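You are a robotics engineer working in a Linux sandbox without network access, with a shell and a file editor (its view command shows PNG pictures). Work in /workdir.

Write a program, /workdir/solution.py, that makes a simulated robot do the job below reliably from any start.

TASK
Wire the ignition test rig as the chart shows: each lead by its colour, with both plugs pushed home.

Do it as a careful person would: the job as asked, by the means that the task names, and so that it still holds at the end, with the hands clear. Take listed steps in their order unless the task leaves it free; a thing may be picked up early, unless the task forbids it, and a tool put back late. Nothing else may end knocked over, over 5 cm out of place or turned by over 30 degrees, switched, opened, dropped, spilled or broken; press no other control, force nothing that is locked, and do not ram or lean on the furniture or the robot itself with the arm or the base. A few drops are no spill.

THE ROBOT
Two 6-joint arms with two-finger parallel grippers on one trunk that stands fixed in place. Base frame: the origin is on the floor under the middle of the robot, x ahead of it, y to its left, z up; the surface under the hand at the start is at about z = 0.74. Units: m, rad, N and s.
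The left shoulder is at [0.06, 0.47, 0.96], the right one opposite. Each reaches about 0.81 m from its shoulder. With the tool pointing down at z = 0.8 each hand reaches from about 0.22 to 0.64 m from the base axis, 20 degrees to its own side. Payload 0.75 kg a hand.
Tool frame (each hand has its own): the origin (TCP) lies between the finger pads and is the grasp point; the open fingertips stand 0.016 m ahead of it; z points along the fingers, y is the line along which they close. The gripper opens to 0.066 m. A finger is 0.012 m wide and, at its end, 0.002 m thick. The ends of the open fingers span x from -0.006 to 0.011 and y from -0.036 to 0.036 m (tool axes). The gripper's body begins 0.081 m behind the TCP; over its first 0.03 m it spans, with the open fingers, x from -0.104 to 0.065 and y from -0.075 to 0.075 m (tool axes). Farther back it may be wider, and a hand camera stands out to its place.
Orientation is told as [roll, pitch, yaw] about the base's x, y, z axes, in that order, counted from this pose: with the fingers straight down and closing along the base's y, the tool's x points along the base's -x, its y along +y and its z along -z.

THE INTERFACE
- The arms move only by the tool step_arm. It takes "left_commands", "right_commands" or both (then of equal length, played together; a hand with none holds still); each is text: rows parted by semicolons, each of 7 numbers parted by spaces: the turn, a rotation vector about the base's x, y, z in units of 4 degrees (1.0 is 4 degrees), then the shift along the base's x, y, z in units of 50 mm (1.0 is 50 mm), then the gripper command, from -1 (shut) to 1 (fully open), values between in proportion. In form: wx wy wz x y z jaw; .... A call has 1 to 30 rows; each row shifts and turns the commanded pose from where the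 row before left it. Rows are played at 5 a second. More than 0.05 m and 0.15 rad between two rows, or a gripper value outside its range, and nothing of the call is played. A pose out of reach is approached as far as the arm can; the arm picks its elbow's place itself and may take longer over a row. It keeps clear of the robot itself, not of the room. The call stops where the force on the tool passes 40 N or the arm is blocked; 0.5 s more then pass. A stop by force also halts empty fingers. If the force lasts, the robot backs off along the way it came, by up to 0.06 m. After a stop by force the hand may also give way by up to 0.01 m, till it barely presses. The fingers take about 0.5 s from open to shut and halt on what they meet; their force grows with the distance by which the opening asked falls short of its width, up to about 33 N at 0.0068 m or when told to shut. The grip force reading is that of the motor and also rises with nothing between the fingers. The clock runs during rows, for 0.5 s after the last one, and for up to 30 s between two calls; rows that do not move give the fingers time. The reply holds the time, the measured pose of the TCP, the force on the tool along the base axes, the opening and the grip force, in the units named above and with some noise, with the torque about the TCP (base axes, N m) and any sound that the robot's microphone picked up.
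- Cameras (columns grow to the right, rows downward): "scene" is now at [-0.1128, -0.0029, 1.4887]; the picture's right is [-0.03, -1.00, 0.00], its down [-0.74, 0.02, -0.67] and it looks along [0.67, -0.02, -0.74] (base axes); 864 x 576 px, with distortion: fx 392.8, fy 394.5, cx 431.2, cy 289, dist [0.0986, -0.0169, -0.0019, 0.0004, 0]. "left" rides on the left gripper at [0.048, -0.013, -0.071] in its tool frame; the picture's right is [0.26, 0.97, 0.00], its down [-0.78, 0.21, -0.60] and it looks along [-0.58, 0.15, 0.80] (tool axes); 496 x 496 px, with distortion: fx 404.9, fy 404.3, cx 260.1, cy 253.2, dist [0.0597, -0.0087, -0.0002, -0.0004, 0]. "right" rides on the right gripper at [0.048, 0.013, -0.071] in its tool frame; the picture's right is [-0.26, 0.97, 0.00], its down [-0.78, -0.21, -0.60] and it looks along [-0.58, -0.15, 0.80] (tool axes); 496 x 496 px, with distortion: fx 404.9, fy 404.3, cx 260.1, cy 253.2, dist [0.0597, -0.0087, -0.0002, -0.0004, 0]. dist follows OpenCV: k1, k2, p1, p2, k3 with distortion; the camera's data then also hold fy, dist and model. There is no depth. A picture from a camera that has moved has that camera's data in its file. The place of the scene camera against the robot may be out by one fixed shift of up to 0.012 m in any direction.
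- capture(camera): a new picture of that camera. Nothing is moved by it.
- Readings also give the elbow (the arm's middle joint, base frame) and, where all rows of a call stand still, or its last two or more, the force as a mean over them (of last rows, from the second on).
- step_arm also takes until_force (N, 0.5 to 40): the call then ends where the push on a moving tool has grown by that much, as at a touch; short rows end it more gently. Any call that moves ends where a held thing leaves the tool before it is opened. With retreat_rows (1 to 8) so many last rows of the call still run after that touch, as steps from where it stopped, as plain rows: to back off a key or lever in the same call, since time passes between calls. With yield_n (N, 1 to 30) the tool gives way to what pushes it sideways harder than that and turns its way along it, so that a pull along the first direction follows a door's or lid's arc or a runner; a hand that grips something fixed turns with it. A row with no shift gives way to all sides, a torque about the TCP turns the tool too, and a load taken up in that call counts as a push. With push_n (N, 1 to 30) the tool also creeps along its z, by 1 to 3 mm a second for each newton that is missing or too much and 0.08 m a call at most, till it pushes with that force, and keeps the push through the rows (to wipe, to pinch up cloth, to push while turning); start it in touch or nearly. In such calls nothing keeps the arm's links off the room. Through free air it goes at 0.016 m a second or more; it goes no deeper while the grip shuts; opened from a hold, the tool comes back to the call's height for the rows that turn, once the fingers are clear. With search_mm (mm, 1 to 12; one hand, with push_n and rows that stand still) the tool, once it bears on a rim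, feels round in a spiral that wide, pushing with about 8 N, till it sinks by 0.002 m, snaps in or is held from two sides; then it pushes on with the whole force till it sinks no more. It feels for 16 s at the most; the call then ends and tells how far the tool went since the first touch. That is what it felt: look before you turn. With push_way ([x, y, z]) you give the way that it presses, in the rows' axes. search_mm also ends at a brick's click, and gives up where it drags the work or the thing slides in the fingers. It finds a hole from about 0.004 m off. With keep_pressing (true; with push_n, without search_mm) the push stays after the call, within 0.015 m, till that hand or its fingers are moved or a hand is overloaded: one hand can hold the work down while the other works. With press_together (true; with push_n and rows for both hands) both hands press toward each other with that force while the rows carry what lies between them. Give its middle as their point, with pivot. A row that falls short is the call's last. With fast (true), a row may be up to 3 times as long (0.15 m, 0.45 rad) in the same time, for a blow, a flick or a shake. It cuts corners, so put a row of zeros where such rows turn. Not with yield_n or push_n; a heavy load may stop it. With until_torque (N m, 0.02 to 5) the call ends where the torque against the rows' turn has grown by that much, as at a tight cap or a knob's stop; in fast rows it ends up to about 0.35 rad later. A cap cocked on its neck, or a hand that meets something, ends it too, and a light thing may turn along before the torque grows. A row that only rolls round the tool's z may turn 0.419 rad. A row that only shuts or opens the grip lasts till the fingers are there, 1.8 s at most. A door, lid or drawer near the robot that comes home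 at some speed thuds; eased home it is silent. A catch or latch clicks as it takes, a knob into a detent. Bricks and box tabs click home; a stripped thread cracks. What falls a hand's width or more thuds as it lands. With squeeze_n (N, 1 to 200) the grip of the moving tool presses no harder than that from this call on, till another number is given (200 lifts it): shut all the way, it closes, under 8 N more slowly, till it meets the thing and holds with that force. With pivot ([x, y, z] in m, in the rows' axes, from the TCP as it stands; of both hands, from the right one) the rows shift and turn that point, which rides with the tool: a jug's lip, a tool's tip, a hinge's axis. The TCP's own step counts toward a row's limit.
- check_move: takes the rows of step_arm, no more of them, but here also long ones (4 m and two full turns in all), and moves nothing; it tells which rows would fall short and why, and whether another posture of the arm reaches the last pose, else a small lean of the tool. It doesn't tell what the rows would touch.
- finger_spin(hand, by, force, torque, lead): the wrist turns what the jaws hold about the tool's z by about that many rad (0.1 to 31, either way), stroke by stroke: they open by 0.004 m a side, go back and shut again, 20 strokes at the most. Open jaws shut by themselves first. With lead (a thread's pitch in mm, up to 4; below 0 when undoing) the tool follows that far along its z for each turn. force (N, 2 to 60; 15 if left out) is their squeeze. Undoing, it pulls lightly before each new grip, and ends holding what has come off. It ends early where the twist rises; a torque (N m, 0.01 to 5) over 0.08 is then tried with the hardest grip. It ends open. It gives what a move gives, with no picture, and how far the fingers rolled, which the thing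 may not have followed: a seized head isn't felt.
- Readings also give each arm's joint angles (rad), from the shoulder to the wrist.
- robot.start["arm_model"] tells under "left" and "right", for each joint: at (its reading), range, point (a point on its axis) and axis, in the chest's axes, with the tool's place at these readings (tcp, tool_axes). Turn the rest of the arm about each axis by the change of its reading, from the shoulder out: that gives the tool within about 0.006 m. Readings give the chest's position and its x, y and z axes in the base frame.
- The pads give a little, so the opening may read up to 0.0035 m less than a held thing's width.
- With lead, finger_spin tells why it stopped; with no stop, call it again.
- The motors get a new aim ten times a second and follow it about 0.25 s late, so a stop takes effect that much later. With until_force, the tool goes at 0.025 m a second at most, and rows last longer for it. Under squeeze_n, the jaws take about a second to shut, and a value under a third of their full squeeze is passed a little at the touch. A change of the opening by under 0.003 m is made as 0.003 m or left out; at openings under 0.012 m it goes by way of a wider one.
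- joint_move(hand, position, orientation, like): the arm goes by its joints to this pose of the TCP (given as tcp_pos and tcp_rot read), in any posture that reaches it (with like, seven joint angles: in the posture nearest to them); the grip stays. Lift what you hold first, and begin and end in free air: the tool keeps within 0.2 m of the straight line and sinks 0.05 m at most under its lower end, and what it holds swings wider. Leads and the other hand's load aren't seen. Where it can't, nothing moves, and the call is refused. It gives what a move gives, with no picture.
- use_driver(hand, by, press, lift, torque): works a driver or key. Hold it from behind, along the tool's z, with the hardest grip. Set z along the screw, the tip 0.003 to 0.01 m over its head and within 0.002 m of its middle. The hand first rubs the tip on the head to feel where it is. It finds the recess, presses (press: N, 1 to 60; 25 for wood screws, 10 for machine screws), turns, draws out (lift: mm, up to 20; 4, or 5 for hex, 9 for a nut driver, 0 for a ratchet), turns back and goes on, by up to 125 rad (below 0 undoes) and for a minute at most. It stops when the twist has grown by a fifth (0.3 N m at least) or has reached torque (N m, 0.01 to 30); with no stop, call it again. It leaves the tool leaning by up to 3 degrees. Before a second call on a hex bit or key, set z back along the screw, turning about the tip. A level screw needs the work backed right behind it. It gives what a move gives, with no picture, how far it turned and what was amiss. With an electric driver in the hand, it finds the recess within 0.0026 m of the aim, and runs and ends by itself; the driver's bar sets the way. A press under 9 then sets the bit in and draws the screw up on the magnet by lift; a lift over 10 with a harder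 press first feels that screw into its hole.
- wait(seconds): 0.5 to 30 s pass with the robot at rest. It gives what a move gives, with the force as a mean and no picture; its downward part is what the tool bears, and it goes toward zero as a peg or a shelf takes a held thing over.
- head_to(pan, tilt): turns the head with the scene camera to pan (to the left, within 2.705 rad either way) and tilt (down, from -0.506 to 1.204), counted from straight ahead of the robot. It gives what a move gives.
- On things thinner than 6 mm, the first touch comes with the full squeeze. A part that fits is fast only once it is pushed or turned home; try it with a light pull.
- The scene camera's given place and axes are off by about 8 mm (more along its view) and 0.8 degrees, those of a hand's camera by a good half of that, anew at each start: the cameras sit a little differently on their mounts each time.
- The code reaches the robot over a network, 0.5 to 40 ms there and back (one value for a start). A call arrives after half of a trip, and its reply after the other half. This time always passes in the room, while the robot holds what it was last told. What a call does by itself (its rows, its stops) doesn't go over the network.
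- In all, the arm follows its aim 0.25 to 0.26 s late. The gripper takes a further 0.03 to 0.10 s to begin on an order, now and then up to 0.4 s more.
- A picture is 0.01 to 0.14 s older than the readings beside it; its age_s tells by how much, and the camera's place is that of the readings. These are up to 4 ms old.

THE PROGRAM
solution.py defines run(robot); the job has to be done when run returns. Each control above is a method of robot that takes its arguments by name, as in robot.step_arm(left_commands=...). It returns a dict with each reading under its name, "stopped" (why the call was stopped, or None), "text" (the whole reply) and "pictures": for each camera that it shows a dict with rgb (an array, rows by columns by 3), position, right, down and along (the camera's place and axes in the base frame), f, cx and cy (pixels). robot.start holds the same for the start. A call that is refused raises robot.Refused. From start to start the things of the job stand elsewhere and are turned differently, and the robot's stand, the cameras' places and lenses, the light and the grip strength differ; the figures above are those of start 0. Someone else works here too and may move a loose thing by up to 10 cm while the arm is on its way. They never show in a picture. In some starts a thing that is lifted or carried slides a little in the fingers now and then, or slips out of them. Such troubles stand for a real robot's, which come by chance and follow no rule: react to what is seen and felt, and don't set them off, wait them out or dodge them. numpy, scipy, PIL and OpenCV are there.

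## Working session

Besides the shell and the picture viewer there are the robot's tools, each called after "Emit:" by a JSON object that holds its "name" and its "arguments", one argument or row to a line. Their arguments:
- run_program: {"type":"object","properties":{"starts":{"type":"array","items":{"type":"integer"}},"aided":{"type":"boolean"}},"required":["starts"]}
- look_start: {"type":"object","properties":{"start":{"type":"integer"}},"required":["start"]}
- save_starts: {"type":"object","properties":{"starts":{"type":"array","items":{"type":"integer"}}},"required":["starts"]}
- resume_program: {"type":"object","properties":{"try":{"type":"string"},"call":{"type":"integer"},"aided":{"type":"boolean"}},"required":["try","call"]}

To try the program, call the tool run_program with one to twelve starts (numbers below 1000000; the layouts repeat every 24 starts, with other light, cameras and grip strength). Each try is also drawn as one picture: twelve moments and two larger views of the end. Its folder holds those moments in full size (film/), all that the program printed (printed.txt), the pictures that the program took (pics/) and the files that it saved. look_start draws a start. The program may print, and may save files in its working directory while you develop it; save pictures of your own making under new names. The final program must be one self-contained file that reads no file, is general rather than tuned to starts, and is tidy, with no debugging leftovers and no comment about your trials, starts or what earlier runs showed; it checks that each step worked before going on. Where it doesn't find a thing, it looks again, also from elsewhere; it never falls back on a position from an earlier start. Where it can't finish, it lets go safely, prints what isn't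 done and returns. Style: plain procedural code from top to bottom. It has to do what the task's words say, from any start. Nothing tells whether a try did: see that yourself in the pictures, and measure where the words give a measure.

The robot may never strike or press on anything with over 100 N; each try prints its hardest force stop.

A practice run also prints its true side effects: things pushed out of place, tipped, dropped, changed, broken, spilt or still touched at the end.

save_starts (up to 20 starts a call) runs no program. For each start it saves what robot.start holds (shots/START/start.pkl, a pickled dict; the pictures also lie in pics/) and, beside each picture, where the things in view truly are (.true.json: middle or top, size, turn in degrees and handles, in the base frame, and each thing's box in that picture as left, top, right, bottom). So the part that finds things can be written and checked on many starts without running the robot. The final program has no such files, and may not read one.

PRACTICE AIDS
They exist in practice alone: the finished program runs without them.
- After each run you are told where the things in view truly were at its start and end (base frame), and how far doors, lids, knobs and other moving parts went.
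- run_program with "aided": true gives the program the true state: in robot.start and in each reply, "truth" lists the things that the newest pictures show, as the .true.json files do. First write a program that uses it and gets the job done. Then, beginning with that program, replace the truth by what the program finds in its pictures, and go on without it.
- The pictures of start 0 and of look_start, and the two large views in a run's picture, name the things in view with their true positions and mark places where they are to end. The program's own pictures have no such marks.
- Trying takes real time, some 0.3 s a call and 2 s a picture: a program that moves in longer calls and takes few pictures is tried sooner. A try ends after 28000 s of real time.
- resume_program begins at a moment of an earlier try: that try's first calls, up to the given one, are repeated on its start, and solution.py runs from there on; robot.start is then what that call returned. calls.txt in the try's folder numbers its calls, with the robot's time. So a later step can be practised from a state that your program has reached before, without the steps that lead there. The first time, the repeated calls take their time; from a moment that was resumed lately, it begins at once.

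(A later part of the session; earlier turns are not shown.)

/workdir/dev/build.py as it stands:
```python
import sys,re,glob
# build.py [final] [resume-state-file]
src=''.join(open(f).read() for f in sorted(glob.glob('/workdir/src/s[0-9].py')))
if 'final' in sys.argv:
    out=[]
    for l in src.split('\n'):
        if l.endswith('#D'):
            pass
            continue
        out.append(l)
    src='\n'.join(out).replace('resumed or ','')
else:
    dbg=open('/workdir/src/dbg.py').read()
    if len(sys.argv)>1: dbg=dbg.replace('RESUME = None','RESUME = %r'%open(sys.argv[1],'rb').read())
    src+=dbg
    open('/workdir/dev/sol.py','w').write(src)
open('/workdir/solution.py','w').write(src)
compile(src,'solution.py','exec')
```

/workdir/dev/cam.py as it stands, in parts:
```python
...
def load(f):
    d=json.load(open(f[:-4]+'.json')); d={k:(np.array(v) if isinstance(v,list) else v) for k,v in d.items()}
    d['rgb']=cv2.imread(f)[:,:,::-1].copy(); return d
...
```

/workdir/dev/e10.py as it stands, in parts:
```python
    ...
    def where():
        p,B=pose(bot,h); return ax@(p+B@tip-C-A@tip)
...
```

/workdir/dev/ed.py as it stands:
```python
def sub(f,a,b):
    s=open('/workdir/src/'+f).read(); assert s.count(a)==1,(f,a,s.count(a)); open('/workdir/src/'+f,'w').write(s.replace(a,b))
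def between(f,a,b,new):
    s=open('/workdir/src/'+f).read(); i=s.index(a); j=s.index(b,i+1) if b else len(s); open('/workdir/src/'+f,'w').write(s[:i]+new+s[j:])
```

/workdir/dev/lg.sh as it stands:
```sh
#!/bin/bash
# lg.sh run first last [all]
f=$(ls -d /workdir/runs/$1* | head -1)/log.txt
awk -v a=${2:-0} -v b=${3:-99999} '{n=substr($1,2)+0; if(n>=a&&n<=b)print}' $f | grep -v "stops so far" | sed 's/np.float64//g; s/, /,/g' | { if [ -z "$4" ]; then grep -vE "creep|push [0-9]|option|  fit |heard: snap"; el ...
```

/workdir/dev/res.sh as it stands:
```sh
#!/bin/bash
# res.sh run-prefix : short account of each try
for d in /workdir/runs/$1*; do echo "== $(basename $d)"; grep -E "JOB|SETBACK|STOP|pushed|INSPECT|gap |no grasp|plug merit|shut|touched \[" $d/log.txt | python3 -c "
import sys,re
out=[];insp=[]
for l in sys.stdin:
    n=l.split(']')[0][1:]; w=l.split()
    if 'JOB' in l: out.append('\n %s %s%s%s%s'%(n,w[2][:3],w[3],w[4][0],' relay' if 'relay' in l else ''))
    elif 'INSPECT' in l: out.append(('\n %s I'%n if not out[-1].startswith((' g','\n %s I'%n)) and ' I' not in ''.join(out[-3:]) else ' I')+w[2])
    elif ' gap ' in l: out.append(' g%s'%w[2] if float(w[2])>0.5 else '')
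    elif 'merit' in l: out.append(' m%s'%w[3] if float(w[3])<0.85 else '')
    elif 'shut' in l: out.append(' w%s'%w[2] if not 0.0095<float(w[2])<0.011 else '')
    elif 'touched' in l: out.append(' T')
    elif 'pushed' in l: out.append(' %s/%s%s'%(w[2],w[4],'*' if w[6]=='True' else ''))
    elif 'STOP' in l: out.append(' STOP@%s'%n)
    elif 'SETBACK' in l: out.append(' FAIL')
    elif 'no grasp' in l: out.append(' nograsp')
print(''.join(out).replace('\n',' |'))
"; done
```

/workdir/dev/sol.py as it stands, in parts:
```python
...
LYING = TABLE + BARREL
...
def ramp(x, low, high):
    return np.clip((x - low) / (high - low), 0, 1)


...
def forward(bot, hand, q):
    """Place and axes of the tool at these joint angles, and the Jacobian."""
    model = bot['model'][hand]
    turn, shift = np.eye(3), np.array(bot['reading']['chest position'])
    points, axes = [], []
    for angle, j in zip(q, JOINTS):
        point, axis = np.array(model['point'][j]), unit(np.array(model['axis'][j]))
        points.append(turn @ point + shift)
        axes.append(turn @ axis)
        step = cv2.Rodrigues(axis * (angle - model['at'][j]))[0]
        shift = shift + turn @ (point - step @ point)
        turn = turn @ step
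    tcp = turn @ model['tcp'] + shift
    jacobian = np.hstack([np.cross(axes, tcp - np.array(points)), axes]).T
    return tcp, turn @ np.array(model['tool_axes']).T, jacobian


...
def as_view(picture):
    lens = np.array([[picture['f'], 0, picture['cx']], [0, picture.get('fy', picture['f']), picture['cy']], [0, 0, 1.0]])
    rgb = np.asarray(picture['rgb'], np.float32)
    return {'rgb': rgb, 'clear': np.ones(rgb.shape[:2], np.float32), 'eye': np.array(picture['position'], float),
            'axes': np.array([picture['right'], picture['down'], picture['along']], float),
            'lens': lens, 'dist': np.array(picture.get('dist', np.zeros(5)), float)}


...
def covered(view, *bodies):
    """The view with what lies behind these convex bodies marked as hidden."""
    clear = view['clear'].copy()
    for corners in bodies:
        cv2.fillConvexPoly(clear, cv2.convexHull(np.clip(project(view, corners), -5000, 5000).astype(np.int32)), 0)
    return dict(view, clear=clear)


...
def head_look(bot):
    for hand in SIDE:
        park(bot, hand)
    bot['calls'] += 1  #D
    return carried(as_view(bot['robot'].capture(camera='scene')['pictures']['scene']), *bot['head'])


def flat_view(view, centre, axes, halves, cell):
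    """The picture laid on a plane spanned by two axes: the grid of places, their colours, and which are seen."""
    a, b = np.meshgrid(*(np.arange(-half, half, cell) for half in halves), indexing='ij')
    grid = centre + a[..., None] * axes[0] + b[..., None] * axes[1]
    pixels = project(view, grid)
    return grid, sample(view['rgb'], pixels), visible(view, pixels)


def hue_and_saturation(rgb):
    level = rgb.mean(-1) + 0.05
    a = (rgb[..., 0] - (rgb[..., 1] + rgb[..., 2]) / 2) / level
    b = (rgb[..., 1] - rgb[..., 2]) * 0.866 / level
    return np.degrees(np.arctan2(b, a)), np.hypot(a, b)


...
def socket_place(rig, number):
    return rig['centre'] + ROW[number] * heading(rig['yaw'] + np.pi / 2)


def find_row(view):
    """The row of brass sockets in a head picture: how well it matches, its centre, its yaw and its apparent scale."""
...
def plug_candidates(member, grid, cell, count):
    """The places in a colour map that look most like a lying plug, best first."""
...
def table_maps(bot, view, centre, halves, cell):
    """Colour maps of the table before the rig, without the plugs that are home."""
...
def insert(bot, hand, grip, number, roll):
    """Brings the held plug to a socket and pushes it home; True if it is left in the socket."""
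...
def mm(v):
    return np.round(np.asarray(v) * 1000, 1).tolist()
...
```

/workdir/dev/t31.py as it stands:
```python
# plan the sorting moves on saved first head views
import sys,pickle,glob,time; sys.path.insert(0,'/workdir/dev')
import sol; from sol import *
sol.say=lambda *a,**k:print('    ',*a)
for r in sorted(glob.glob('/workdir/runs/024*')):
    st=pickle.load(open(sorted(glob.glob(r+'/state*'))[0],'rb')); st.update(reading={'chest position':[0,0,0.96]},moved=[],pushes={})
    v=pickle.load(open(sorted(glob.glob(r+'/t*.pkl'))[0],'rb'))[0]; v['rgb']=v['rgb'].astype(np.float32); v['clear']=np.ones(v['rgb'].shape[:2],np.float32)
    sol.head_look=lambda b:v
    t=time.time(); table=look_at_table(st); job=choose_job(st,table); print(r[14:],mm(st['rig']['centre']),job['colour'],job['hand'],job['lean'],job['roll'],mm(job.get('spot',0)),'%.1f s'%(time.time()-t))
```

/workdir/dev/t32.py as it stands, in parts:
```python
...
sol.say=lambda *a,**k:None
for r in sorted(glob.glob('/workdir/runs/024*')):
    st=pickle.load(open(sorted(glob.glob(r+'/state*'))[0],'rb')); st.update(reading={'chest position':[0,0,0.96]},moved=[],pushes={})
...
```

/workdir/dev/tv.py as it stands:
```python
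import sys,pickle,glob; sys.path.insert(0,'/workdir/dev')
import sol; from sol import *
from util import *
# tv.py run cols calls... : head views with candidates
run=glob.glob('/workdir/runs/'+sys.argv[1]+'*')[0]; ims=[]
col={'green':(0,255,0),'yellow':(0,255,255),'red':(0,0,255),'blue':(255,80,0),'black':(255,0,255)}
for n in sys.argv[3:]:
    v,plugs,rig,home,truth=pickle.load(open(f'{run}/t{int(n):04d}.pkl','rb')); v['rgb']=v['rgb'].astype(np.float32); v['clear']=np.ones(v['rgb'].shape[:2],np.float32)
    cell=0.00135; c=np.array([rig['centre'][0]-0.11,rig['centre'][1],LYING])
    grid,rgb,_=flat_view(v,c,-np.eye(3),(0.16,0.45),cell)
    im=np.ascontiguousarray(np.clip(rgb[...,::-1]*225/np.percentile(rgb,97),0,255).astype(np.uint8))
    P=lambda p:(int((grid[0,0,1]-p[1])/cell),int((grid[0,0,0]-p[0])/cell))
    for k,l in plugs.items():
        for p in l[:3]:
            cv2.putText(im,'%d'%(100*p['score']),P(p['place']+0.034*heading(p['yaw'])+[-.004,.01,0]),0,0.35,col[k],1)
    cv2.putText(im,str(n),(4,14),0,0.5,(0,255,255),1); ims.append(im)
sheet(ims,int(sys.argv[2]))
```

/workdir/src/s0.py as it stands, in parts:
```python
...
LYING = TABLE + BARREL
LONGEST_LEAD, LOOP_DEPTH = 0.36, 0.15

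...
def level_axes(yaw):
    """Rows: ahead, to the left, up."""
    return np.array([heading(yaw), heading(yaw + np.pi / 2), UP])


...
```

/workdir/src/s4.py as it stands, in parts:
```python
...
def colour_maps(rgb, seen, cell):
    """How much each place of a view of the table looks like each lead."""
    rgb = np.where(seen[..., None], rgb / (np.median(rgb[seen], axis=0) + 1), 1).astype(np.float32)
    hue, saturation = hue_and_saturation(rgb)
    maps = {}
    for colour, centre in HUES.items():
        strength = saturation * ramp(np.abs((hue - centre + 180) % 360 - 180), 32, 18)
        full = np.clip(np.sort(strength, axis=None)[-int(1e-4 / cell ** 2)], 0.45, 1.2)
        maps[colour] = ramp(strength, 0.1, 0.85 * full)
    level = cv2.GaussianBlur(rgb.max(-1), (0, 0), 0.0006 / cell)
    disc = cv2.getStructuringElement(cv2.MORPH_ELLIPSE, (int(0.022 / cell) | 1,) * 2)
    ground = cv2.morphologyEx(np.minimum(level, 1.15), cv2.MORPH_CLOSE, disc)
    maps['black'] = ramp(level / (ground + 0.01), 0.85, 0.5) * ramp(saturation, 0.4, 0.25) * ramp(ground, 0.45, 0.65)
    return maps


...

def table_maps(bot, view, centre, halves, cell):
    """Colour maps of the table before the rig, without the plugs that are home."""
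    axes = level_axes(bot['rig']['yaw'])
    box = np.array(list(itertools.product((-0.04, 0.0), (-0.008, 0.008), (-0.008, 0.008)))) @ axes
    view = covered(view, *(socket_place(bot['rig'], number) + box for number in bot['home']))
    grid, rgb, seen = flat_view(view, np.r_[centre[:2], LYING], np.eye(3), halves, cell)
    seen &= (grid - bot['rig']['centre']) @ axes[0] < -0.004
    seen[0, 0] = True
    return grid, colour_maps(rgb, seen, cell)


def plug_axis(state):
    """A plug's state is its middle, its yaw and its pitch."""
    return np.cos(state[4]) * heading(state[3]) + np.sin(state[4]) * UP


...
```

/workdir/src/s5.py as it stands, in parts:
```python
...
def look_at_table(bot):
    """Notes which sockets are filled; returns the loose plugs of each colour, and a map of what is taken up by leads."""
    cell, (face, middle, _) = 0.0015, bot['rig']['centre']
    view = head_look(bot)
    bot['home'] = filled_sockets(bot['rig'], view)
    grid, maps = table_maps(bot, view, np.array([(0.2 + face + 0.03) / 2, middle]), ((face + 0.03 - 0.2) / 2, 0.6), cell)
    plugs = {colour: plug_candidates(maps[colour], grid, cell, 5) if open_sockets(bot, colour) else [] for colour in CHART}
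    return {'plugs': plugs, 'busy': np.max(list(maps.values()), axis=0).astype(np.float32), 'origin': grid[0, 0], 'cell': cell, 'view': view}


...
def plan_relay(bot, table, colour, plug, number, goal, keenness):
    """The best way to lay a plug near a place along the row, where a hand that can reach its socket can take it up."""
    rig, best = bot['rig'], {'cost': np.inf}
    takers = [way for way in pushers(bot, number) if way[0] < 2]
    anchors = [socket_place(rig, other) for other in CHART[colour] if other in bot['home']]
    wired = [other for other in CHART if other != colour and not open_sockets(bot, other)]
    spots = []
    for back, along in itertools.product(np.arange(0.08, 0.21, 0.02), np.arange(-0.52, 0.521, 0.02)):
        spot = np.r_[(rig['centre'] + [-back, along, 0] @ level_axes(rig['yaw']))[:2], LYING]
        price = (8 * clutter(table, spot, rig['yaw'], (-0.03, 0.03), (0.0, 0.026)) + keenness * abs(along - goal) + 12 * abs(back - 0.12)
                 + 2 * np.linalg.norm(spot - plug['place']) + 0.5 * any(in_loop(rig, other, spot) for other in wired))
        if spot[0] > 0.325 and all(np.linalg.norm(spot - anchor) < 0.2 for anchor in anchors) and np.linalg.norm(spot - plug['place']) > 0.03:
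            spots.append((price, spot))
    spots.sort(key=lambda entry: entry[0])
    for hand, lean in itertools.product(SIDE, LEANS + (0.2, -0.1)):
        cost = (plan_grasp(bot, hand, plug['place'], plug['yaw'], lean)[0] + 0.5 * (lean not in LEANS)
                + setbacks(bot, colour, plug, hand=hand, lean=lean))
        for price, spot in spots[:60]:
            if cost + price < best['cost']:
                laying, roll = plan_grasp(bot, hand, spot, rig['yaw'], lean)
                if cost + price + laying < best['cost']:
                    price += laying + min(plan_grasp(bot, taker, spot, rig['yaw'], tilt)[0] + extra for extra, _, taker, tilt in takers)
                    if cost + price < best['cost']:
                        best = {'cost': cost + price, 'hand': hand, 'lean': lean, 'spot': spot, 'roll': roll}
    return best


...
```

```bash
cd /workdir; ls shots | head -30 | tr '\n' ' '; python3 - <<'EOF'
import json,glob
f=glob.glob('/workdir/shots/7/pics/*scene*.true.json')[0]
d=json.load(open(f))
for t in (d if isinstance(d,list) else d.get('things',d)): print(str(t)[:200])
EOF
python3 dev/tv.py 024_start7 1 37
```

```text
0 1 10 11 12 13 14 15 16 17 18 19 2 20 21 22 23 3 4 5 6 7 8 9 {'name': 'green test lead', 'centre': [0.35, 0.19, 0.743], 'corners': [[0.31, 0.213, 0.742], [0.312, 0.16, 0.742], [0.412, 0.154, 0.746], [0.414, 0.224, 0.746]], 'top_z': 0.746, 'box': [337, 270, 374,
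{'name': 'green bullet plug', 'centre': [0.437, 0.223, 0.746], 'size': [0.012, 0.012, 0.05], 'yaw': -92.0, 'tilt': 90, 'foot_top_z': [0.74, 0.752], 'box': [342, 254, 349, 271]}
{'name': 'green bullet plug', 'centre': [0.435, 0.153, 0.746], 'size': [0.012, 0.012, 0.05], 'yaw': -91.0, 'tilt': 90, 'foot_top_z': [0.74, 0.752], 'box': [371, 255, 377, 272]}
{'name': 'yellow test lead', 'centre': [0.367, 0.314, 0.743], 'corners': [[0.326, 0.333, 0.742], [0.329, 0.284, 0.742], [0.433, 0.285, 0.746], [0.428, 0.354, 0.746]], 'top_z': 0.746, 'box': [283, 263,
{'name': 'yellow bullet plug', 'centre': [0.451, 0.356, 0.746], 'size': [0.012, 0.012, 0.05], 'yaw': -86.0, 'tilt': 90, 'foot_top_z': [0.74, 0.752], 'box': [289, 248, 295, 265]}
{'name': 'yellow bullet plug', 'centre': [0.456, 0.286, 0.746], 'size': [0.012, 0.012, 0.05], 'yaw': -86.0, 'tilt': 90, 'foot_top_z': [0.74, 0.752], 'box': [318, 248, 324, 263]}
{'name': 'red test lead', 'centre': [0.312, -0.166, 0.743], 'corners': [[0.266, -0.138, 0.742], [0.268, -0.197, 0.742], [0.386, -0.199, 0.746], [0.384, -0.129, 0.746]], 'top_z': 0.746, 'box': [489, 28
{'name': 'red bullet plug', 'centre': [0.407, -0.129, 0.746], 'size': [0.012, 0.012, 0.05], 'yaw': -89.0, 'tilt': 90, 'foot_top_z': [0.74, 0.752], 'box': [486, 267, 492, 284]}
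{'name': 'red bullet plug', 'centre': [0.409, -0.199, 0.746], 'size': [0.012, 0.012, 0.05], 'yaw': -88.0, 'tilt': 90, 'foot_top_z': [0.74, 0.752], 'box': [516, 267, 522, 284]}
{'name': 'blue test lead', 'centre': [0.365, 0.067, 0.743], 'corners': [[0.32, 0.069, 0.742], [0.402, 0.004, 0.746], [0.438, 0.064, 0.746], [0.341, 0.109, 0.742]], 'top_z': 0.746, 'box': [388, 264, 43
{'name': 'blue bullet plug', 'centre': [0.457, 0.052, 0.746], 'size': [0.012, 0.012, 0.05], 'yaw': -121.0, 'tilt': 90, 'foot_top_z': [0.74, 0.752], 'box': [409, 251, 421, 264]}
{'name': 'blue bullet plug', 'centre': [0.421, -0.008, 0.746], 'size': [0.012, 0.012, 0.05], 'yaw': -121.0, 'tilt': 90, 'foot_top_z': [0.74, 0.752], 'box': [433, 262, 445, 278]}
{'name': 'black test lead', 'centre': [0.364, -0.136, 0.744], 'corners': [[0.32, -0.119, 0.746], [0.331, -0.172, 0.743], [0.43, -0.163, 0.746], [0.422, -0.095, 0.746]], 'top_z': 0.746, 'box': [475, 26
{'name': 'black bullet plug', 'centre': [0.445, -0.092, 0.746], 'size': [0.012, 0.012, 0.05], 'yaw': -83.0, 'tilt': 90, 'foot_top_z': [0.74, 0.752], 'box': [470, 254, 477, 271]}
{'name': 'black bullet plug', 'centre': [0.453, -0.161, 0.746], 'size': [0.012, 0.012, 0.05], 'yaw': -84.0, 'tilt': 90, 'foot_top_z': [0.74, 0.752], 'box': [498, 252, 505, 268]}
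```

View /workdir/dev/a.png

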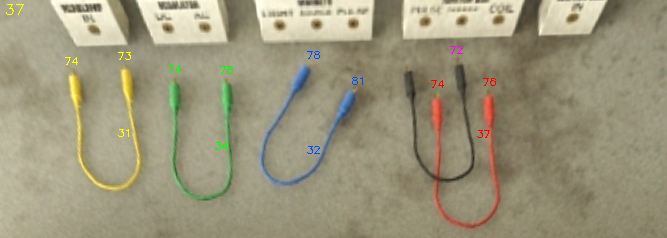

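```bash
cd /workdir; cat > dev/t33.py <<'EOF'
import sys,pickle,glob,time; sys.path.insert(0,'/workdir/dev')
import sol; from sol import *
sol.say=lambda *a,**k:None
ims=[]
for r in sorted(glob.glob('/workdir/runs/024*')):
    st=pickle.load(open(sorted(glob.glob(r+'/state*'))[0],'rb')); st.update(reading={'chest position':[0,0,0.96]},moved=[],pushes={})
    v=pickle.load(open(sorted(glob.glob(r+'/t*.pkl'))[0],'rb'))[0]; v['rgb']=v['rgb'].astype(np.float32); v['clear']=np.ones(v['rgb'].shape[:2],np.float32)
    cell=0.0015; face,middle,_=st['rig']['centre']
    c=np.array([(0.12 + face + 0.03) / 2, middle]); h=((face + 0.03 - 0.12) / 2, 0.6)
    grid,maps=table_maps(st,v,c,h,cell)
    rgb=flat_view(v,np.r_[c,LYING],np.eye(3),h,cell)[1]
    print(r[14:],[(mm(p['place'][:2]),round(p['score'],2)) for p in plug_candidates(maps['black'],grid,cell,8)])
    ims.append(np.hstack([rgb[::-1,::-1,::-1],np.repeat(maps['black'][::-1,::-1,None]*255,3,2)]))
cv2.imwrite('/workdir/dev/a.png',np.vstack(ims).astype(np.uint8))
EOF
python3 dev/t33.py
```

```text
024_start12 [([391.5, -153.6], 0.58), ([390.0, -222.6], 0.57), ([270.0, -216.6], 0.44), ([318.0, -146.1], 0.42), ([309.0, -228.6], 0.42), ([286.5, -221.1], 0.42), ([258.0, -183.6], 0.41), ([288.0, -156.6], 0.4)]
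024_start24 [([390.0, -116.6], 0.71), ([387.0, -46.1], 0.63), ([351.0, -53.6], 0.43), ([354.0, -115.1], 0.39), ([264.0, -118.1], 0.38), ([252.0, -85.1], 0.38), ([316.5, -127.1], 0.35), ([280.5, -122.6], 0.35)]
024_start33 [([423.0, -3.6], 0.8), ([405.0, -71.1], 0.78), ([535.5, 611.4], 0.54), ([237.0, 369.9], 0.51), ([244.5, 542.4], 0.49), ([367.5, -57.6], 0.46), ([387.0, 2.4], 0.46), ([355.5, 20.4], 0.45)]
024_start7 [([462.0, -153.0], 0.72), ([447.0, -85.5], 0.5), ([339.0, -165.0], 0.42), ([322.5, -139.5], 0.42), ([384.0, -169.5], 0.41), ([325.5, -118.5], 0.4), ([372.0, -88.5], 0.39), ([415.5, -156.0], 0.38)]
```

View /workdir/dev/a.png

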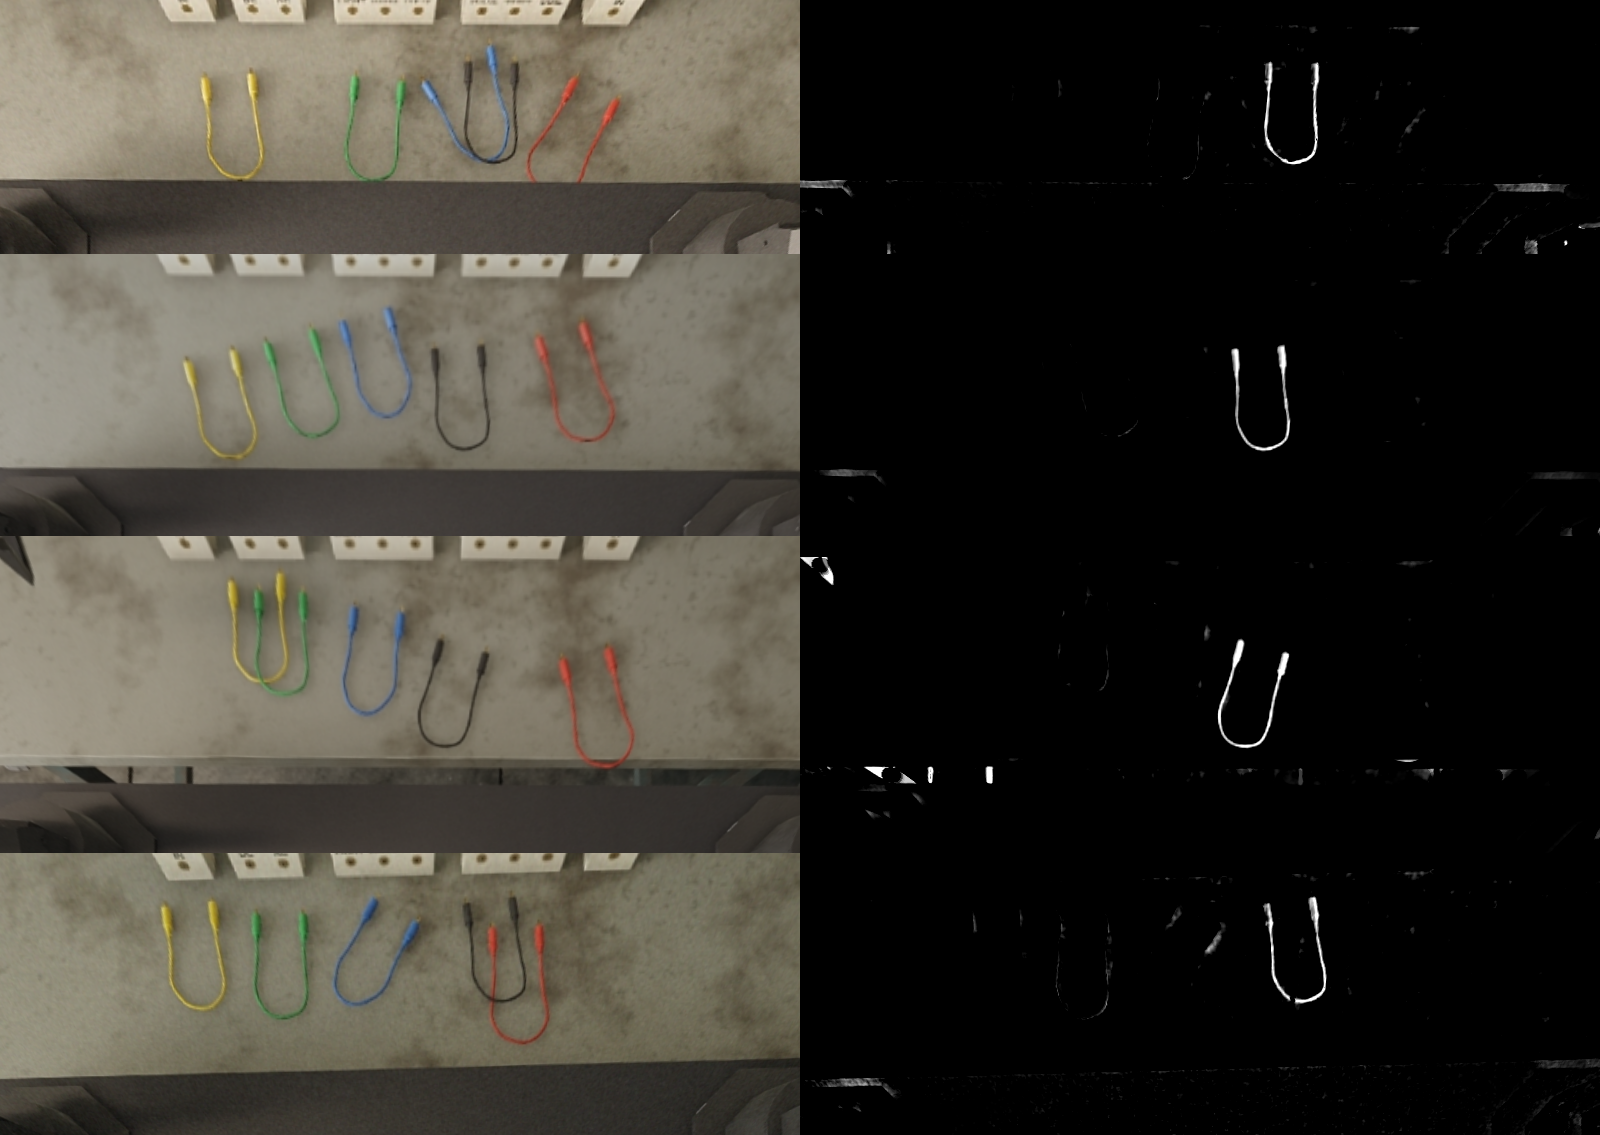

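```bash
cd /workdir; cat > dev/t34.py <<'EOF'
# margins of black plug scores over false ones, on start pictures and first head views
import sys,pickle,glob,json,re; sys.path.insert(0,'/workdir/dev')
import sol; from sol import *
cases=[]
for r in sorted(glob.glob('/workdir/runs/0*')):
    ts=sorted(glob.glob(r+'/t[0-9]*.pkl'))
    if not ts or int(ts[0][-8:-4])>60: continue
    d=pickle.load(open(ts[0],'rb')); v=d[0]; v['rgb']=v['rgb'].astype(np.float32); v['clear']=np.ones(v['rgb'].shape[:2],np.float32)
    cases.append((int(r.split('start')[1]),v,d[2]['centre'][0]))
for n in range(24):
    s=pickle.load(open('/workdir/shots/%d/start.pkl'%n,'rb')); v=as_view(s['pictures']['scene']); sc,c,yaw,_=find_row(v)
    cases.append((n,v,c[0]))
pickle.dump(cases,open('/workdir/dev/cases34.pkl','wb'))
EOF
python3 dev/t34.py; cat > dev/t35.py <<'EOF'
import sys,pickle,glob,json,re; sys.path.insert(0,'/workdir/dev')
import sol; from sol import *
cases=pickle.load(open('/workdir/dev/cases34.pkl','rb')); cell=0.0015
def black(rgb,seen,lo,hi,mode):
    rgb = np.where(seen[..., None], rgb / (np.median(rgb[seen], axis=0) + 1), 1).astype(np.float32)
    hue, saturation = hue_and_saturation(rgb)
    level = cv2.GaussianBlur(rgb.max(-1), (0, 0), 0.0006 / cell)
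    disc = cv2.getStructuringElement(cv2.MORPH_ELLIPSE, (int(0.022 / cell) | 1,) * 2)
    ground = cv2.morphologyEx(np.minimum(level, 1.15), cv2.MORPH_CLOSE, disc)
    return ramp(level / (ground + 0.01), lo, hi) * ramp(saturation, *mode) * ramp(ground, 0.45, 0.65)
for lo,hi,mode in ((0.85,0.5,(0.4,0.25)),(0.85,0.6,(0.4,0.25)),(0.85,0.65,(0.4,0.25)),(0.8,0.65,(0.4,0.25)),(0.85,0.6,(0.5,0.3))):
    out=[]
    for n,v,face in cases:
        d=json.load(open(glob.glob('/workdir/shots/%d/pics/*scene*.true.json'%(n%24))[0])); d=d if isinstance(d,list) else d['things']
        true=[np.array(t['centre']) for t in d if t['name']=='black bullet plug']
        if len(true)<2: continue
        lead=np.mean(true,0)
        grid,rgb,seen=flat_view(v,np.r_[(0.15+face)/2,lead[1],LYING],np.eye(3),((face-0.15)/2-0.01,0.12),cell)
        c=[p for p in plug_candidates(black(rgb,seen,lo,hi,mode),grid,cell,6) if p['place'][0]>0.24]
        good=[p['score'] for p in c if min(np.linalg.norm(p['place']-t) for t in true)<0.028]; bad=[p['score'] for p in c if min(np.linalg.norm(p['place']-t) for t in true)>=0.028]
        out.append((n,(sorted(good)[::-1]+[0,0])[1],max(bad+[0])))
    out=np.array(out); m=out[:,1]-out[:,2]
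    print(lo,hi,mode,'true',np.percentile(out[:,1],[5,25,50]).round(2),'false',np.percentile(out[:,2],[50,90]).round(2),'margin',np.sort(m)[:10].round(2),out[np.argsort(m)[:6],0])
EOF
python3 dev/t35.py
```

```text
0.85 0.5 (0.4, 0.25) true [0.41 0.5  0.61] false [0.44 0.52] margin [-0.73 -0.39 -0.11  0.01  0.04  0.06  0.07  0.07  0.1   0.11] [16. 22. 23. 11.  8.  7.]
0.85 0.6 (0.4, 0.25) true [0.5 0.6 0.7] false [0.5  0.56] margin [-0.86 -0.43 -0.06  0.03  0.07  0.1   0.12  0.12  0.13  0.13] [16. 22. 23.  8. 11.  1.]
0.85 0.65 (0.4, 0.25) true [0.53 0.64 0.75] false [0.52 0.57] margin [-0.92 -0.43 -0.04  0.03  0.08  0.11  0.13  0.13  0.15  0.16] [16. 22. 23.  8. 11. 17.]
0.8 0.65 (0.4, 0.25) true [0.26 0.61 0.68] false [0.51 0.57] margin [-0.94 -0.91 -0.02  0.04  0.07  0.09  0.1   0.11  0.11  0.12] [22. 16. 23.  8. 11. 17.]
0.85 0.6 (0.5, 0.3) true [0.5  0.61 0.71] false [0.51 0.56] margin [-0.86 -0.43 -0.06  0.03  0.07  0.1   0.11  0.12  0.12  0.15] [16. 22. 23.  8. 11.  1.]
```

```bash
cd /workdir/dev; cat > p11.py <<'EOF'
from ed import *
sub('s4.py',"ramp(level / (ground + 0.01), 0.85, 0.5)","ramp(level / (ground + 0.01), 0.85, 0.62)")
between('s4.py',"def table_maps","def plug_axis",'''def table_maps(bot, view, cell):
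    """Colour maps of the table before the rig, without the plugs that are home."""
    axes, face = level_axes(bot['rig']['yaw']), bot['rig']['centre'][0]
    box = np.array(list(itertools.product((-0.04, 0.0), (-0.008, 0.008), (-0.008, 0.008)))) @ axes
    view = covered(view, *(socket_place(bot['rig'], number) + box for number in bot['home']))
    grid, rgb, seen = flat_view(view, np.array([face - 0.15, 0.0, LYING]), np.eye(3), (0.19, 0.58), cell)
    seen &= (grid - bot['rig']['centre']) @ axes[0] < -0.004
    in_sight = ramp(grid[..., 0], CHEST_EDGE, CHEST_EDGE + 0.01) * ramp(grid[..., 0], face - 0.32, face - 0.31)
    return grid, {colour: member * in_sight for colour, member in colour_maps(rgb, seen, cell).items()}


''')
sub('s5.py',"""    cell, (face, middle, _) = 0.0015, bot['rig']['centre']
    view = head_look(bot)
""","""    cell, view = 0.0015, head_look(bot)
""")
sub('s5.py',"table_maps(bot, view, np.array([(0.2 + face + 0.03) / 2, middle]), ((face + 0.03 - 0.2) / 2, 0.6), cell)","table_maps(bot, view, cell)")
sub('s5.py',"if spot[0] > 0.325 and","if spot[0] > 0.325 and abs(spot[1]) < 0.52 and")
sub('s0.py',"LONGEST_LEAD, LOOP_DEPTH = 0.36, 0.15","LONGEST_LEAD, LOOP_DEPTH, CHEST_EDGE = 0.36, 0.15, 0.23")
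EOF
python3 p11.py; cd ..; grep -n "table_maps" src/*.py; python3 dev/build.py; python3 dev/t31.py 2>&1 | cut -c1-220
```

```text
src/s4.py:57:def table_maps(bot, view, cell):
src/s5.py:64:    grid, maps = table_maps(bot, view, cell)
       option black 9 [392.1, -223.0, 746.0] yaw 0.00 score 0.66 base -18.00 job 0.97 right [344.6, -488.7, 746.0] -0.4464166756005987
       option green 0 [368.1, 17.0, 746.0] yaw -0.13 score 0.74 base -17.99 job 0.92 left [354.4, 371.3, 746.0] 0.41142198177016204
024_start12 [469.6, -50.1, 766.0] green left 0.58 0 [354.4, 371.3, 746.0] 4.1 s
       option black 9 [390.1, -116.5, 746.0] yaw 0.13 score 0.86 base -18.00 job 1.24 right [389.8, -392.7, 746.0] -0.40605735100393947
       option green 0 [393.1, 200.0, 746.0] yaw 0.26 score 0.73 base -17.99 job 0.59 left [395.7, 447.3, 746.0] 0.43601752343018463
024_start24 [512.6, 6.4, 766.0] green left 0.58 0 [395.7, 447.3, 746.0] 4.1 s
       option black 9 [405.7, -71.5, 746.0] yaw -0.26 score 0.91 base -18.00 job 1.47 right [421.7, -384.3, 746.0] -0.4427837653334129
       option green 0 [494.2, 266.0, 746.0] yaw 0.00 score 0.76 base -17.94 job 1.07 left [406.3, 435.8, 746.0] 0.37325508567922105
024_start33 [564.2, 54.9, 766.0] green left 0.58 0 [406.3, 435.8, 746.0] 4.5 s
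       option black 9 [459.2, -154.0, 746.0] yaw 0.13 score 0.88 base -18.00 job 0.83 right [401.4, -324.9, 746.0] -0.33352213375036777
       option green 0 [435.2, 231.5, 746.0] yaw 0.00 score 0.74 base -17.86 job 0.70 left [380.5, 494.8, 746.0] 0.4736069162236957
024_start7 [512.7, 18.0, 766.0] black right 0.58 0 [401.4, -324.9, 746.0] 4.0 s
```

Emit:
{"name": "run_program", "arguments": {
  "starts": [33,12,1,16]
}}

```text
start 33: the program ran to its end; ended at 911 s after 917 calls; force stops 0; side effects: none; picture: runs/026_start33/film.png
truly, at the start (base frame, m): green test lead middle [0.403, 0.233, 0.744]; green bullet plug middle [0.491, 0.267, 0.746], turned -89.0 degrees; green bullet plug middle [0.488, 0.2, 0.746], turned -89.0 degrees; yellow test lead middle [0.424, 0.264, 0.743]; yellow bullet plug middle [0.504, 0.307, 0.746], turned -86.0 degrees; yellow bullet plug middle [0.516, 0.234, 0.746], turned -90.0 degrees; red test lead middle [0.305, -0.25, 0.743]; red bullet plug middle [0.39, -0.193, 0.746], turned -76.0 degrees; red bullet plug middle [0.407, -0.261, 0.746], turned -76.0 degrees; blue test lead middle [0.377, 0.101, 0.743]; blue bullet plug middle [0.467, 0.125, 0.746], turned -97.0 degrees; blue bullet plug middle [0.459, 0.055, 0.746], turned -97.0 degrees; black test lead middle [0.326, -0.014, 0.743]; black bullet plug middle [0.419, -0.002, 0.746], turned -105.0 degrees; black bullet plug middle [0.401, -0.07, 0.746], turned -105.0 degrees
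truly, at the end (base frame, m): green test lead middle [0.463, 0.32, 0.755]; green bullet plug middle [0.547, 0.37, 0.766], turned -90.0 degrees; green bullet plug middle [0.547, 0.274, 0.766], turned -90.0 degrees; yellow test lead middle [0.462, 0.176, 0.759]; yellow bullet plug middle [0.547, 0.226, 0.766], turned -89.0 degrees; yellow bullet plug middle [0.547, 0.128, 0.766], turned -90.0 degrees; red test lead middle [0.462, -0.014, 0.753]; red bullet plug middle [0.547, 0.08, 0.766], turned -89.0 degrees; red bullet plug middle [0.547, -0.11, 0.766], turned -91.0 degrees; blue test lead middle [0.462, -0.017, 0.757]; blue bullet plug middle [0.547, 0.032, 0.766], turned -90.0 degrees; blue bullet plug middle [0.547, -0.062, 0.766], turned -90.0 degrees; black test lead middle [0.462, -0.205, 0.756]; black bullet plug middle [0.547, -0.158, 0.766], turned -90.0 degrees; black bullet plug middle [0.547, -0.255, 0.766], turned -91.0 degrees
All five leads are wired and every plug is home.
jobs 15 failed 0 calls 917

start 12: the program ran to its end; ended at 884 s after 840 calls; force stops 3, the hardest at 42 N; side effects: none; picture: runs/026_start12/film.png
truly, at the start (base frame, m): green test lead middle [0.269, -0.001, 0.743]; green bullet plug middle [0.359, 0.025, 0.746], turned -96.0 degrees; green bullet plug middle [0.352, -0.044, 0.746], turned -96.0 degrees; yellow test lead middle [0.273, 0.204, 0.743]; yellow bullet plug middle [0.355, 0.248, 0.746], turned -84.0 degrees; yellow bullet plug middle [0.362, 0.179, 0.746], turned -84.0 degrees; red test lead middle [0.257, -0.286, 0.743]; red bullet plug middle [0.359, -0.299, 0.746], turned -118.0 degrees; red bullet plug middle [0.327, -0.362, 0.746], turned -118.0 degrees; blue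 test lead middle [0.302, -0.167, 0.743]; blue bullet plug middle [0.354, -0.087, 0.746], turned -59.0 degrees; blue bullet plug middle [0.406, -0.181, 0.746], turned -81.0 degrees; black test lead middle [0.296, -0.181, 0.744]; black bullet plug middle [0.382, -0.145, 0.746], turned -90.0 degrees; black bullet plug middle [0.382, -0.215, 0.746], turned -90.0 degrees
truly, at the end (base frame, m): green test lead middle [0.363, 0.221, 0.755]; green bullet plug middle [0.447, 0.27, 0.766], turned -90.0 degrees; green bullet plug middle [0.447, 0.174, 0.766], turned -90.0 degrees; yellow test lead middle [0.362, 0.077, 0.756]; yellow bullet plug middle [0.447, 0.126, 0.766], turned -90.0 degrees; yellow bullet plug middle [0.447, 0.028, 0.766], turned -90.0 degrees; red test lead middle [0.362, -0.115, 0.753]; red bullet plug middle [0.447, -0.02, 0.766], turned -89.0 degrees; red bullet plug middle [0.447, -0.21, 0.766], turned -90.0 degrees; blue test lead middle [0.362, -0.115, 0.759]; blue bullet plug middle [0.447, -0.068, 0.766], turned -90.0 degrees; blue bullet plug middle [0.447, -0.162, 0.766], turned -90.0 degrees; black test lead middle [0.363, -0.306, 0.754]; black bullet plug middle [0.447, -0.258, 0.766], turned -90.0 degrees; black bullet plug middle [0.447, -0.355, 0.766], turned -90.0 degrees
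All five leads are wired and every plug is home.
jobs 15 failed 1 calls 840

start 1: the program ran to its end; ended at 1118 s after 1070 calls; force stops 0; side effects: none; picture: runs/026_start1/film.png
truly, at the start (base frame, m): green test lead middle [0.269, 0.166, 0.743]; green bullet plug middle [0.356, 0.199, 0.746], turned -92.0 degrees; green bullet plug middle [0.354, 0.129, 0.746], turned -92.0 degrees; yellow test lead middle [0.367, 0.389, 0.743]; yellow bullet plug middle [0.428, 0.46, 0.746], turned -63.0 degrees; yellow bullet plug middle [0.46, 0.397, 0.746], turned -63.0 degrees; red test lead middle [0.306, -0.159, 0.743]; red bullet plug middle [0.408, -0.146, 0.746], turned -102.0 degrees; red bullet plug middle [0.393, -0.214, 0.746], turned -102.0 degrees; blue test lead middle [0.362, 0.221, 0.743]; blue bullet plug middle [0.455, 0.216, 0.746], turned -115.0 degrees; blue bullet plug middle [0.426, 0.153, 0.746], turned -115.0 degrees; black test lead middle [0.372, 0.062, 0.743]; black bullet plug middle [0.456, 0.104, 0.746], turned -86.0 degrees; black bullet plug middle [0.461, 0.034, 0.746], turned -86.0 degrees
truly, at the end (base frame, m): green test lead middle [0.412, 0.373, 0.756]; green bullet plug middle [0.497, 0.42, 0.766], turned -90.0 degrees; green bullet plug middle [0.497, 0.324, 0.766], turned -90.0 degrees; yellow test lead middle [0.412, 0.226, 0.756]; yellow bullet plug middle [0.497, 0.276, 0.766], turned -89.0 degrees; yellow bullet plug middle [0.497, 0.178, 0.766], turned -90.0 degrees; red test lead middle [0.412, 0.035, 0.753]; red bullet plug middle [0.497, 0.13, 0.766], turned -89.0 degrees; red bullet plug middle [0.497, -0.06, 0.766], turned -90.0 degrees; blue test lead middle [0.412, 0.034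, 0.757]; blue bullet plug middle [0.497, 0.082, 0.766], turned -90.0 degrees; blue bullet plug middle [0.497, -0.012, 0.766], turned -90.0 degrees; black test lead middle [0.413, -0.155, 0.755]; black bullet plug middle [0.497, -0.108, 0.766], turned -90.0 degrees; black bullet plug middle [0.497, -0.205, 0.766], turned -90.0 degrees
All five leads are wired and every plug is home.
jobs 16 failed 1 calls 1070

start 16: the program ran to its end; ended at 1119 s after 1054 calls; force stops 0; side effects: none; picture: runs/026_start16/film.png
truly, at the start (base frame, m): green test lead middle [0.369, 0.209, 0.743]; green bullet plug middle [0.462, 0.202, 0.746], turned -116.0 degrees; green bullet plug middle [0.431, 0.139, 0.746], turned -116.0 degrees; yellow test lead middle [0.244, 0.31, 0.743]; yellow bullet plug middle [0.337, 0.3, 0.746], turned -118.0 degrees; yellow bullet plug middle [0.304, 0.239, 0.746], turned -118.0 degrees; red test lead middle [0.249, -0.187, 0.743]; red bullet plug middle [0.339, -0.138, 0.746], turned -82.0 degrees; red bullet plug middle [0.35, -0.208, 0.746], turned -82.0 degrees; blue test lead middle [0.344, 0.065, 0.743]; blue bullet plug middle [0.437, 0.059, 0.746], turned -116.0 degrees; blue bullet plug middle [0.407, -0.004, 0.746], turned -116.0 degrees; black test lead middle [0.335, -0.14, 0.743]; black bullet plug middle [0.419, -0.099, 0.746], turned -86.0 degrees; black bullet plug middle [0.423, -0.169, 0.746], turned -86.0 degrees; wiring chart middle [0.766, 0.117, 0.873], turned -78.0 degrees
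truly, at the end (base frame, m): green test lead middle [0.413, 0.269, 0.755]; green bullet plug middle [0.497, 0.32, 0.766], turned -90.0 degrees; green bullet plug middle [0.497, 0.224, 0.766], turned -90.0 degrees; yellow test lead middle [0.412, 0.127, 0.756]; yellow bullet plug middle [0.497, 0.176, 0.766], turned -90.0 degrees; yellow bullet plug middle [0.497, 0.078, 0.766], turned -90.0 degrees; red test lead middle [0.458, -0.092, 0.765]; red bullet plug middle [0.497, 0.03, 0.766], turned 91.0 degrees; red bullet plug middle [0.497, -0.16, 0.766], turned 90.0 degrees; blue test lead middle [0.412, -0.065, 0.755]; blue bullet plug middle [0.497, -0.018, 0.766], turned -90.0 degrees; blue bullet plug middle [0.497, -0.112, 0.766], turned -91.0 degrees; black test lead middle [0.463, -0.243, 0.754]; black bullet plug middle [0.49, -0.118, 0.75], turned -11.0 degrees; black bullet plug middle [0.497, -0.305, 0.766], turned -90.0 degrees
Not done: black lead to ignition box coil
jobs 33 failed 18 calls 1054
```

```bash
cd /workdir; dev/res.sh 026 | fold -w 220; ls runs/026_start16 | grep '^t0' | tr '\n' ' '
```

```text
== 026_start1
 | 36 bla9r relay | 76 bla9r relay | 113 gre0l relay | 155 gre0l relay | 199 blu6l T 18/12.4* | 260 blu5l T 20/12.1* | 325 yel3l T 20/12.8* | 391 yel2l T 20/12.1* | 452 gre1l T FAIL | 502 gre0l T 16/11.2* | 561 gre1l T 2
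0/11.8* | 621 red4r relay | 661 red4l T 20/12.4* | 729 red7r T 18/12.5* | 794 bla8r T 18/12.3* | 857 bla9r T 18/12.2* | 924 I0 I1 I2 I3 I4 I5 STOP@957 22/9.6 | 967 I6 I7 I8 I9 I0 I1 I2 I3 I4 I5 STOP@1018 22/9.2 | 1028 I6
 I7 I8 I9 I0 I1 I2 I3 I4 I5 I6 I7 I8 I9
== 026_start12
 | 36 gre0l relay | 78 gre0l relay | 113 bla9r relay STOP@149 | 155 bla9r relay STOP@175 | 194 yel3l T 20/12.2* | 255 yel2l m0.42 FAIL | 262 yel2l T 20/11.7* | 322 blu5r T 18/12.4* | 386 blu6r T 18/11.7* | 448 red4r T 18
/12.5* | 511 red7r T 18/12.2* | 568 gre1l T 20/11.9* | 630 gre0l T 20/12.7* | 691 bla8r STOP@707 T 20/12.9* | 748 bla9r T 18/12.0* | 810 I0 I1 I2 I3 I4 I5 I6 I7 I8 I9
== 026_start16
 | 37 bla9r relay | 80 bla9r relay | 118 gre0l relay | 164 gre0l relay | 201 blu6r T 18/12.5* | 268 blu5r T 16/12.2* | 330 yel3l T 18/12.6* | 396 yel2l T 18/11.9* | 458 gre1l T 20/12.1* | 522 gre0l T 20/12.1* | 581 red7r
 T FAIL | 639 red7r T FAIL | 694 red4r T 18/12.2* | 757 bla9r relay | 794 bla9r relay | 837 bla9r relay m0.61 FAIL | 845 red7r T 20/12.5* | 907 bla9r T 18/11.8* | 967 bla8r m0.44 FAIL | 974 bla8r m0.34 FAIL | 981 bla8r m
0.56 FAIL | 990 bla8r m0.40 FAIL | 997 bla8r m0.46 FAIL | 1006 bla8r m0.34 FAIL | 1013 bla8r m0.59 FAIL | 1019 bla8r m0.44 FAIL | 1028 I0 I1 I2 I3 I4 I5 I6 I7 I9
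== 026_start33
 | 37 gre0l relay | 73 gre0l relay | 116 bla9r relay | 161 bla9r relay | 200 blu6r T 18/12.2* | 260 blu5l T 18/11.8* | 333 yel3l T 16/12.4* | 396 yel2l T 20/12.1* | 460 gre1l T 18/12.1* | 523 gre0l T 18/12.1* | 589 red4r
 relay | 630 red4l T 18/12.2* | 698 red7r T 20/12.4* | 761 bla8r T 18/12.2* | 823 bla9r T 20/12.0* | 887 I0 I1 I2 I3 I4 I5 I6 I7 I8 I9
t0037.pkl t0080.pkl t0118.pkl t0164.pkl t0201.pkl t0268.pkl t0330.pkl t0396.pkl t0458.pkl t0522.pkl t0581.pkl t0639.pkl t0694.pkl t0757.pkl t0794.pkl t0837.pkl t0845.pkl t0907.pkl t0966.pkl t0967.pkl t0974.pkl t0980.pkl t0981.pkl t0988.pkl t0989.pkl t0990.pkl t0997.pkl 
```

```bash
cd /workdir; python3 dev/tv.py 026_start16 2 201 581 639 694 757 794 837 845 907 967; W=170 dev/lg.sh 026_start16 581 700
```

```text
[581] JOB red 7 right lean 0.45 roll -0.0 from [358.6,-233.5,746.0] yaw 0.00 score 0.62 cost 6.0 
[585]   plug merit 1.46 [351.0,-231.3,750.4] [0.06 0.15]
[585]   crowding [(0.04),(0.05),(0.05),(0.05),(0.04),(0.04)] along 2.0 nose True
[589]   plug merit 1.55 [351.3,-232.0,749.5] [0.06 0.17]
[605]   shut 0.0099 seen [351.3,-232.0,746.3] grasp [352.4,-232.6,746.6]
[618]   touched [-2.1,1.6,6.9]
[623]   held share 0.77 [0.4,0.4,-9.1] [-0.007  0.211] expected [0.7,0.0,-12.1] [ 0.    -0.009]
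[623]   ring [([-0.0,1.4,1.5],(0.58))]
[636] SETBACK
[639] JOB red 7 right lean 0.45 roll -0.0 from [409.6,-157.0,746.0] yaw 0.00 score 0.69 cost -0.0 
[643]   plug merit 1.52 [402.7,-156.6,750.8] [0.03 0.19]
[643]   crowding [(0.0),(0.0),(0.0),(0.0),(0.0),(0.0)] along 0.0 nose True
[648]   plug merit 1.49 [402.9,-157.1,749.7] [0.03 0.21]
[661]   shut 0.0099 seen [402.9,-157.1,746.3] grasp [402.6,-157.0,747.2]
[672]   touched [-3.4,1.0,7.8]
[676]   held share 0.81 [3.6,0.4,-8.9] [0.002 0.199] expected [3.2,0.0,-12.2] [0.    0.006]
[676]   ring [([-0.0,1.2,1.7],(0.58))]
[691] SETBACK
[694] JOB red 4 right lean 0.45 roll 0.45 from [397.6,-127.0,746.0] yaw 0.92 score 0.55 cost 2.1 
[698]   plug merit 1.46 [395.6,-130.5,748.7] [0.91 0.01]
[698]   crowding [(0.11),(0.11),(0.1),(0.08),(0.07),(0.05)] along 4.0 nose True
```

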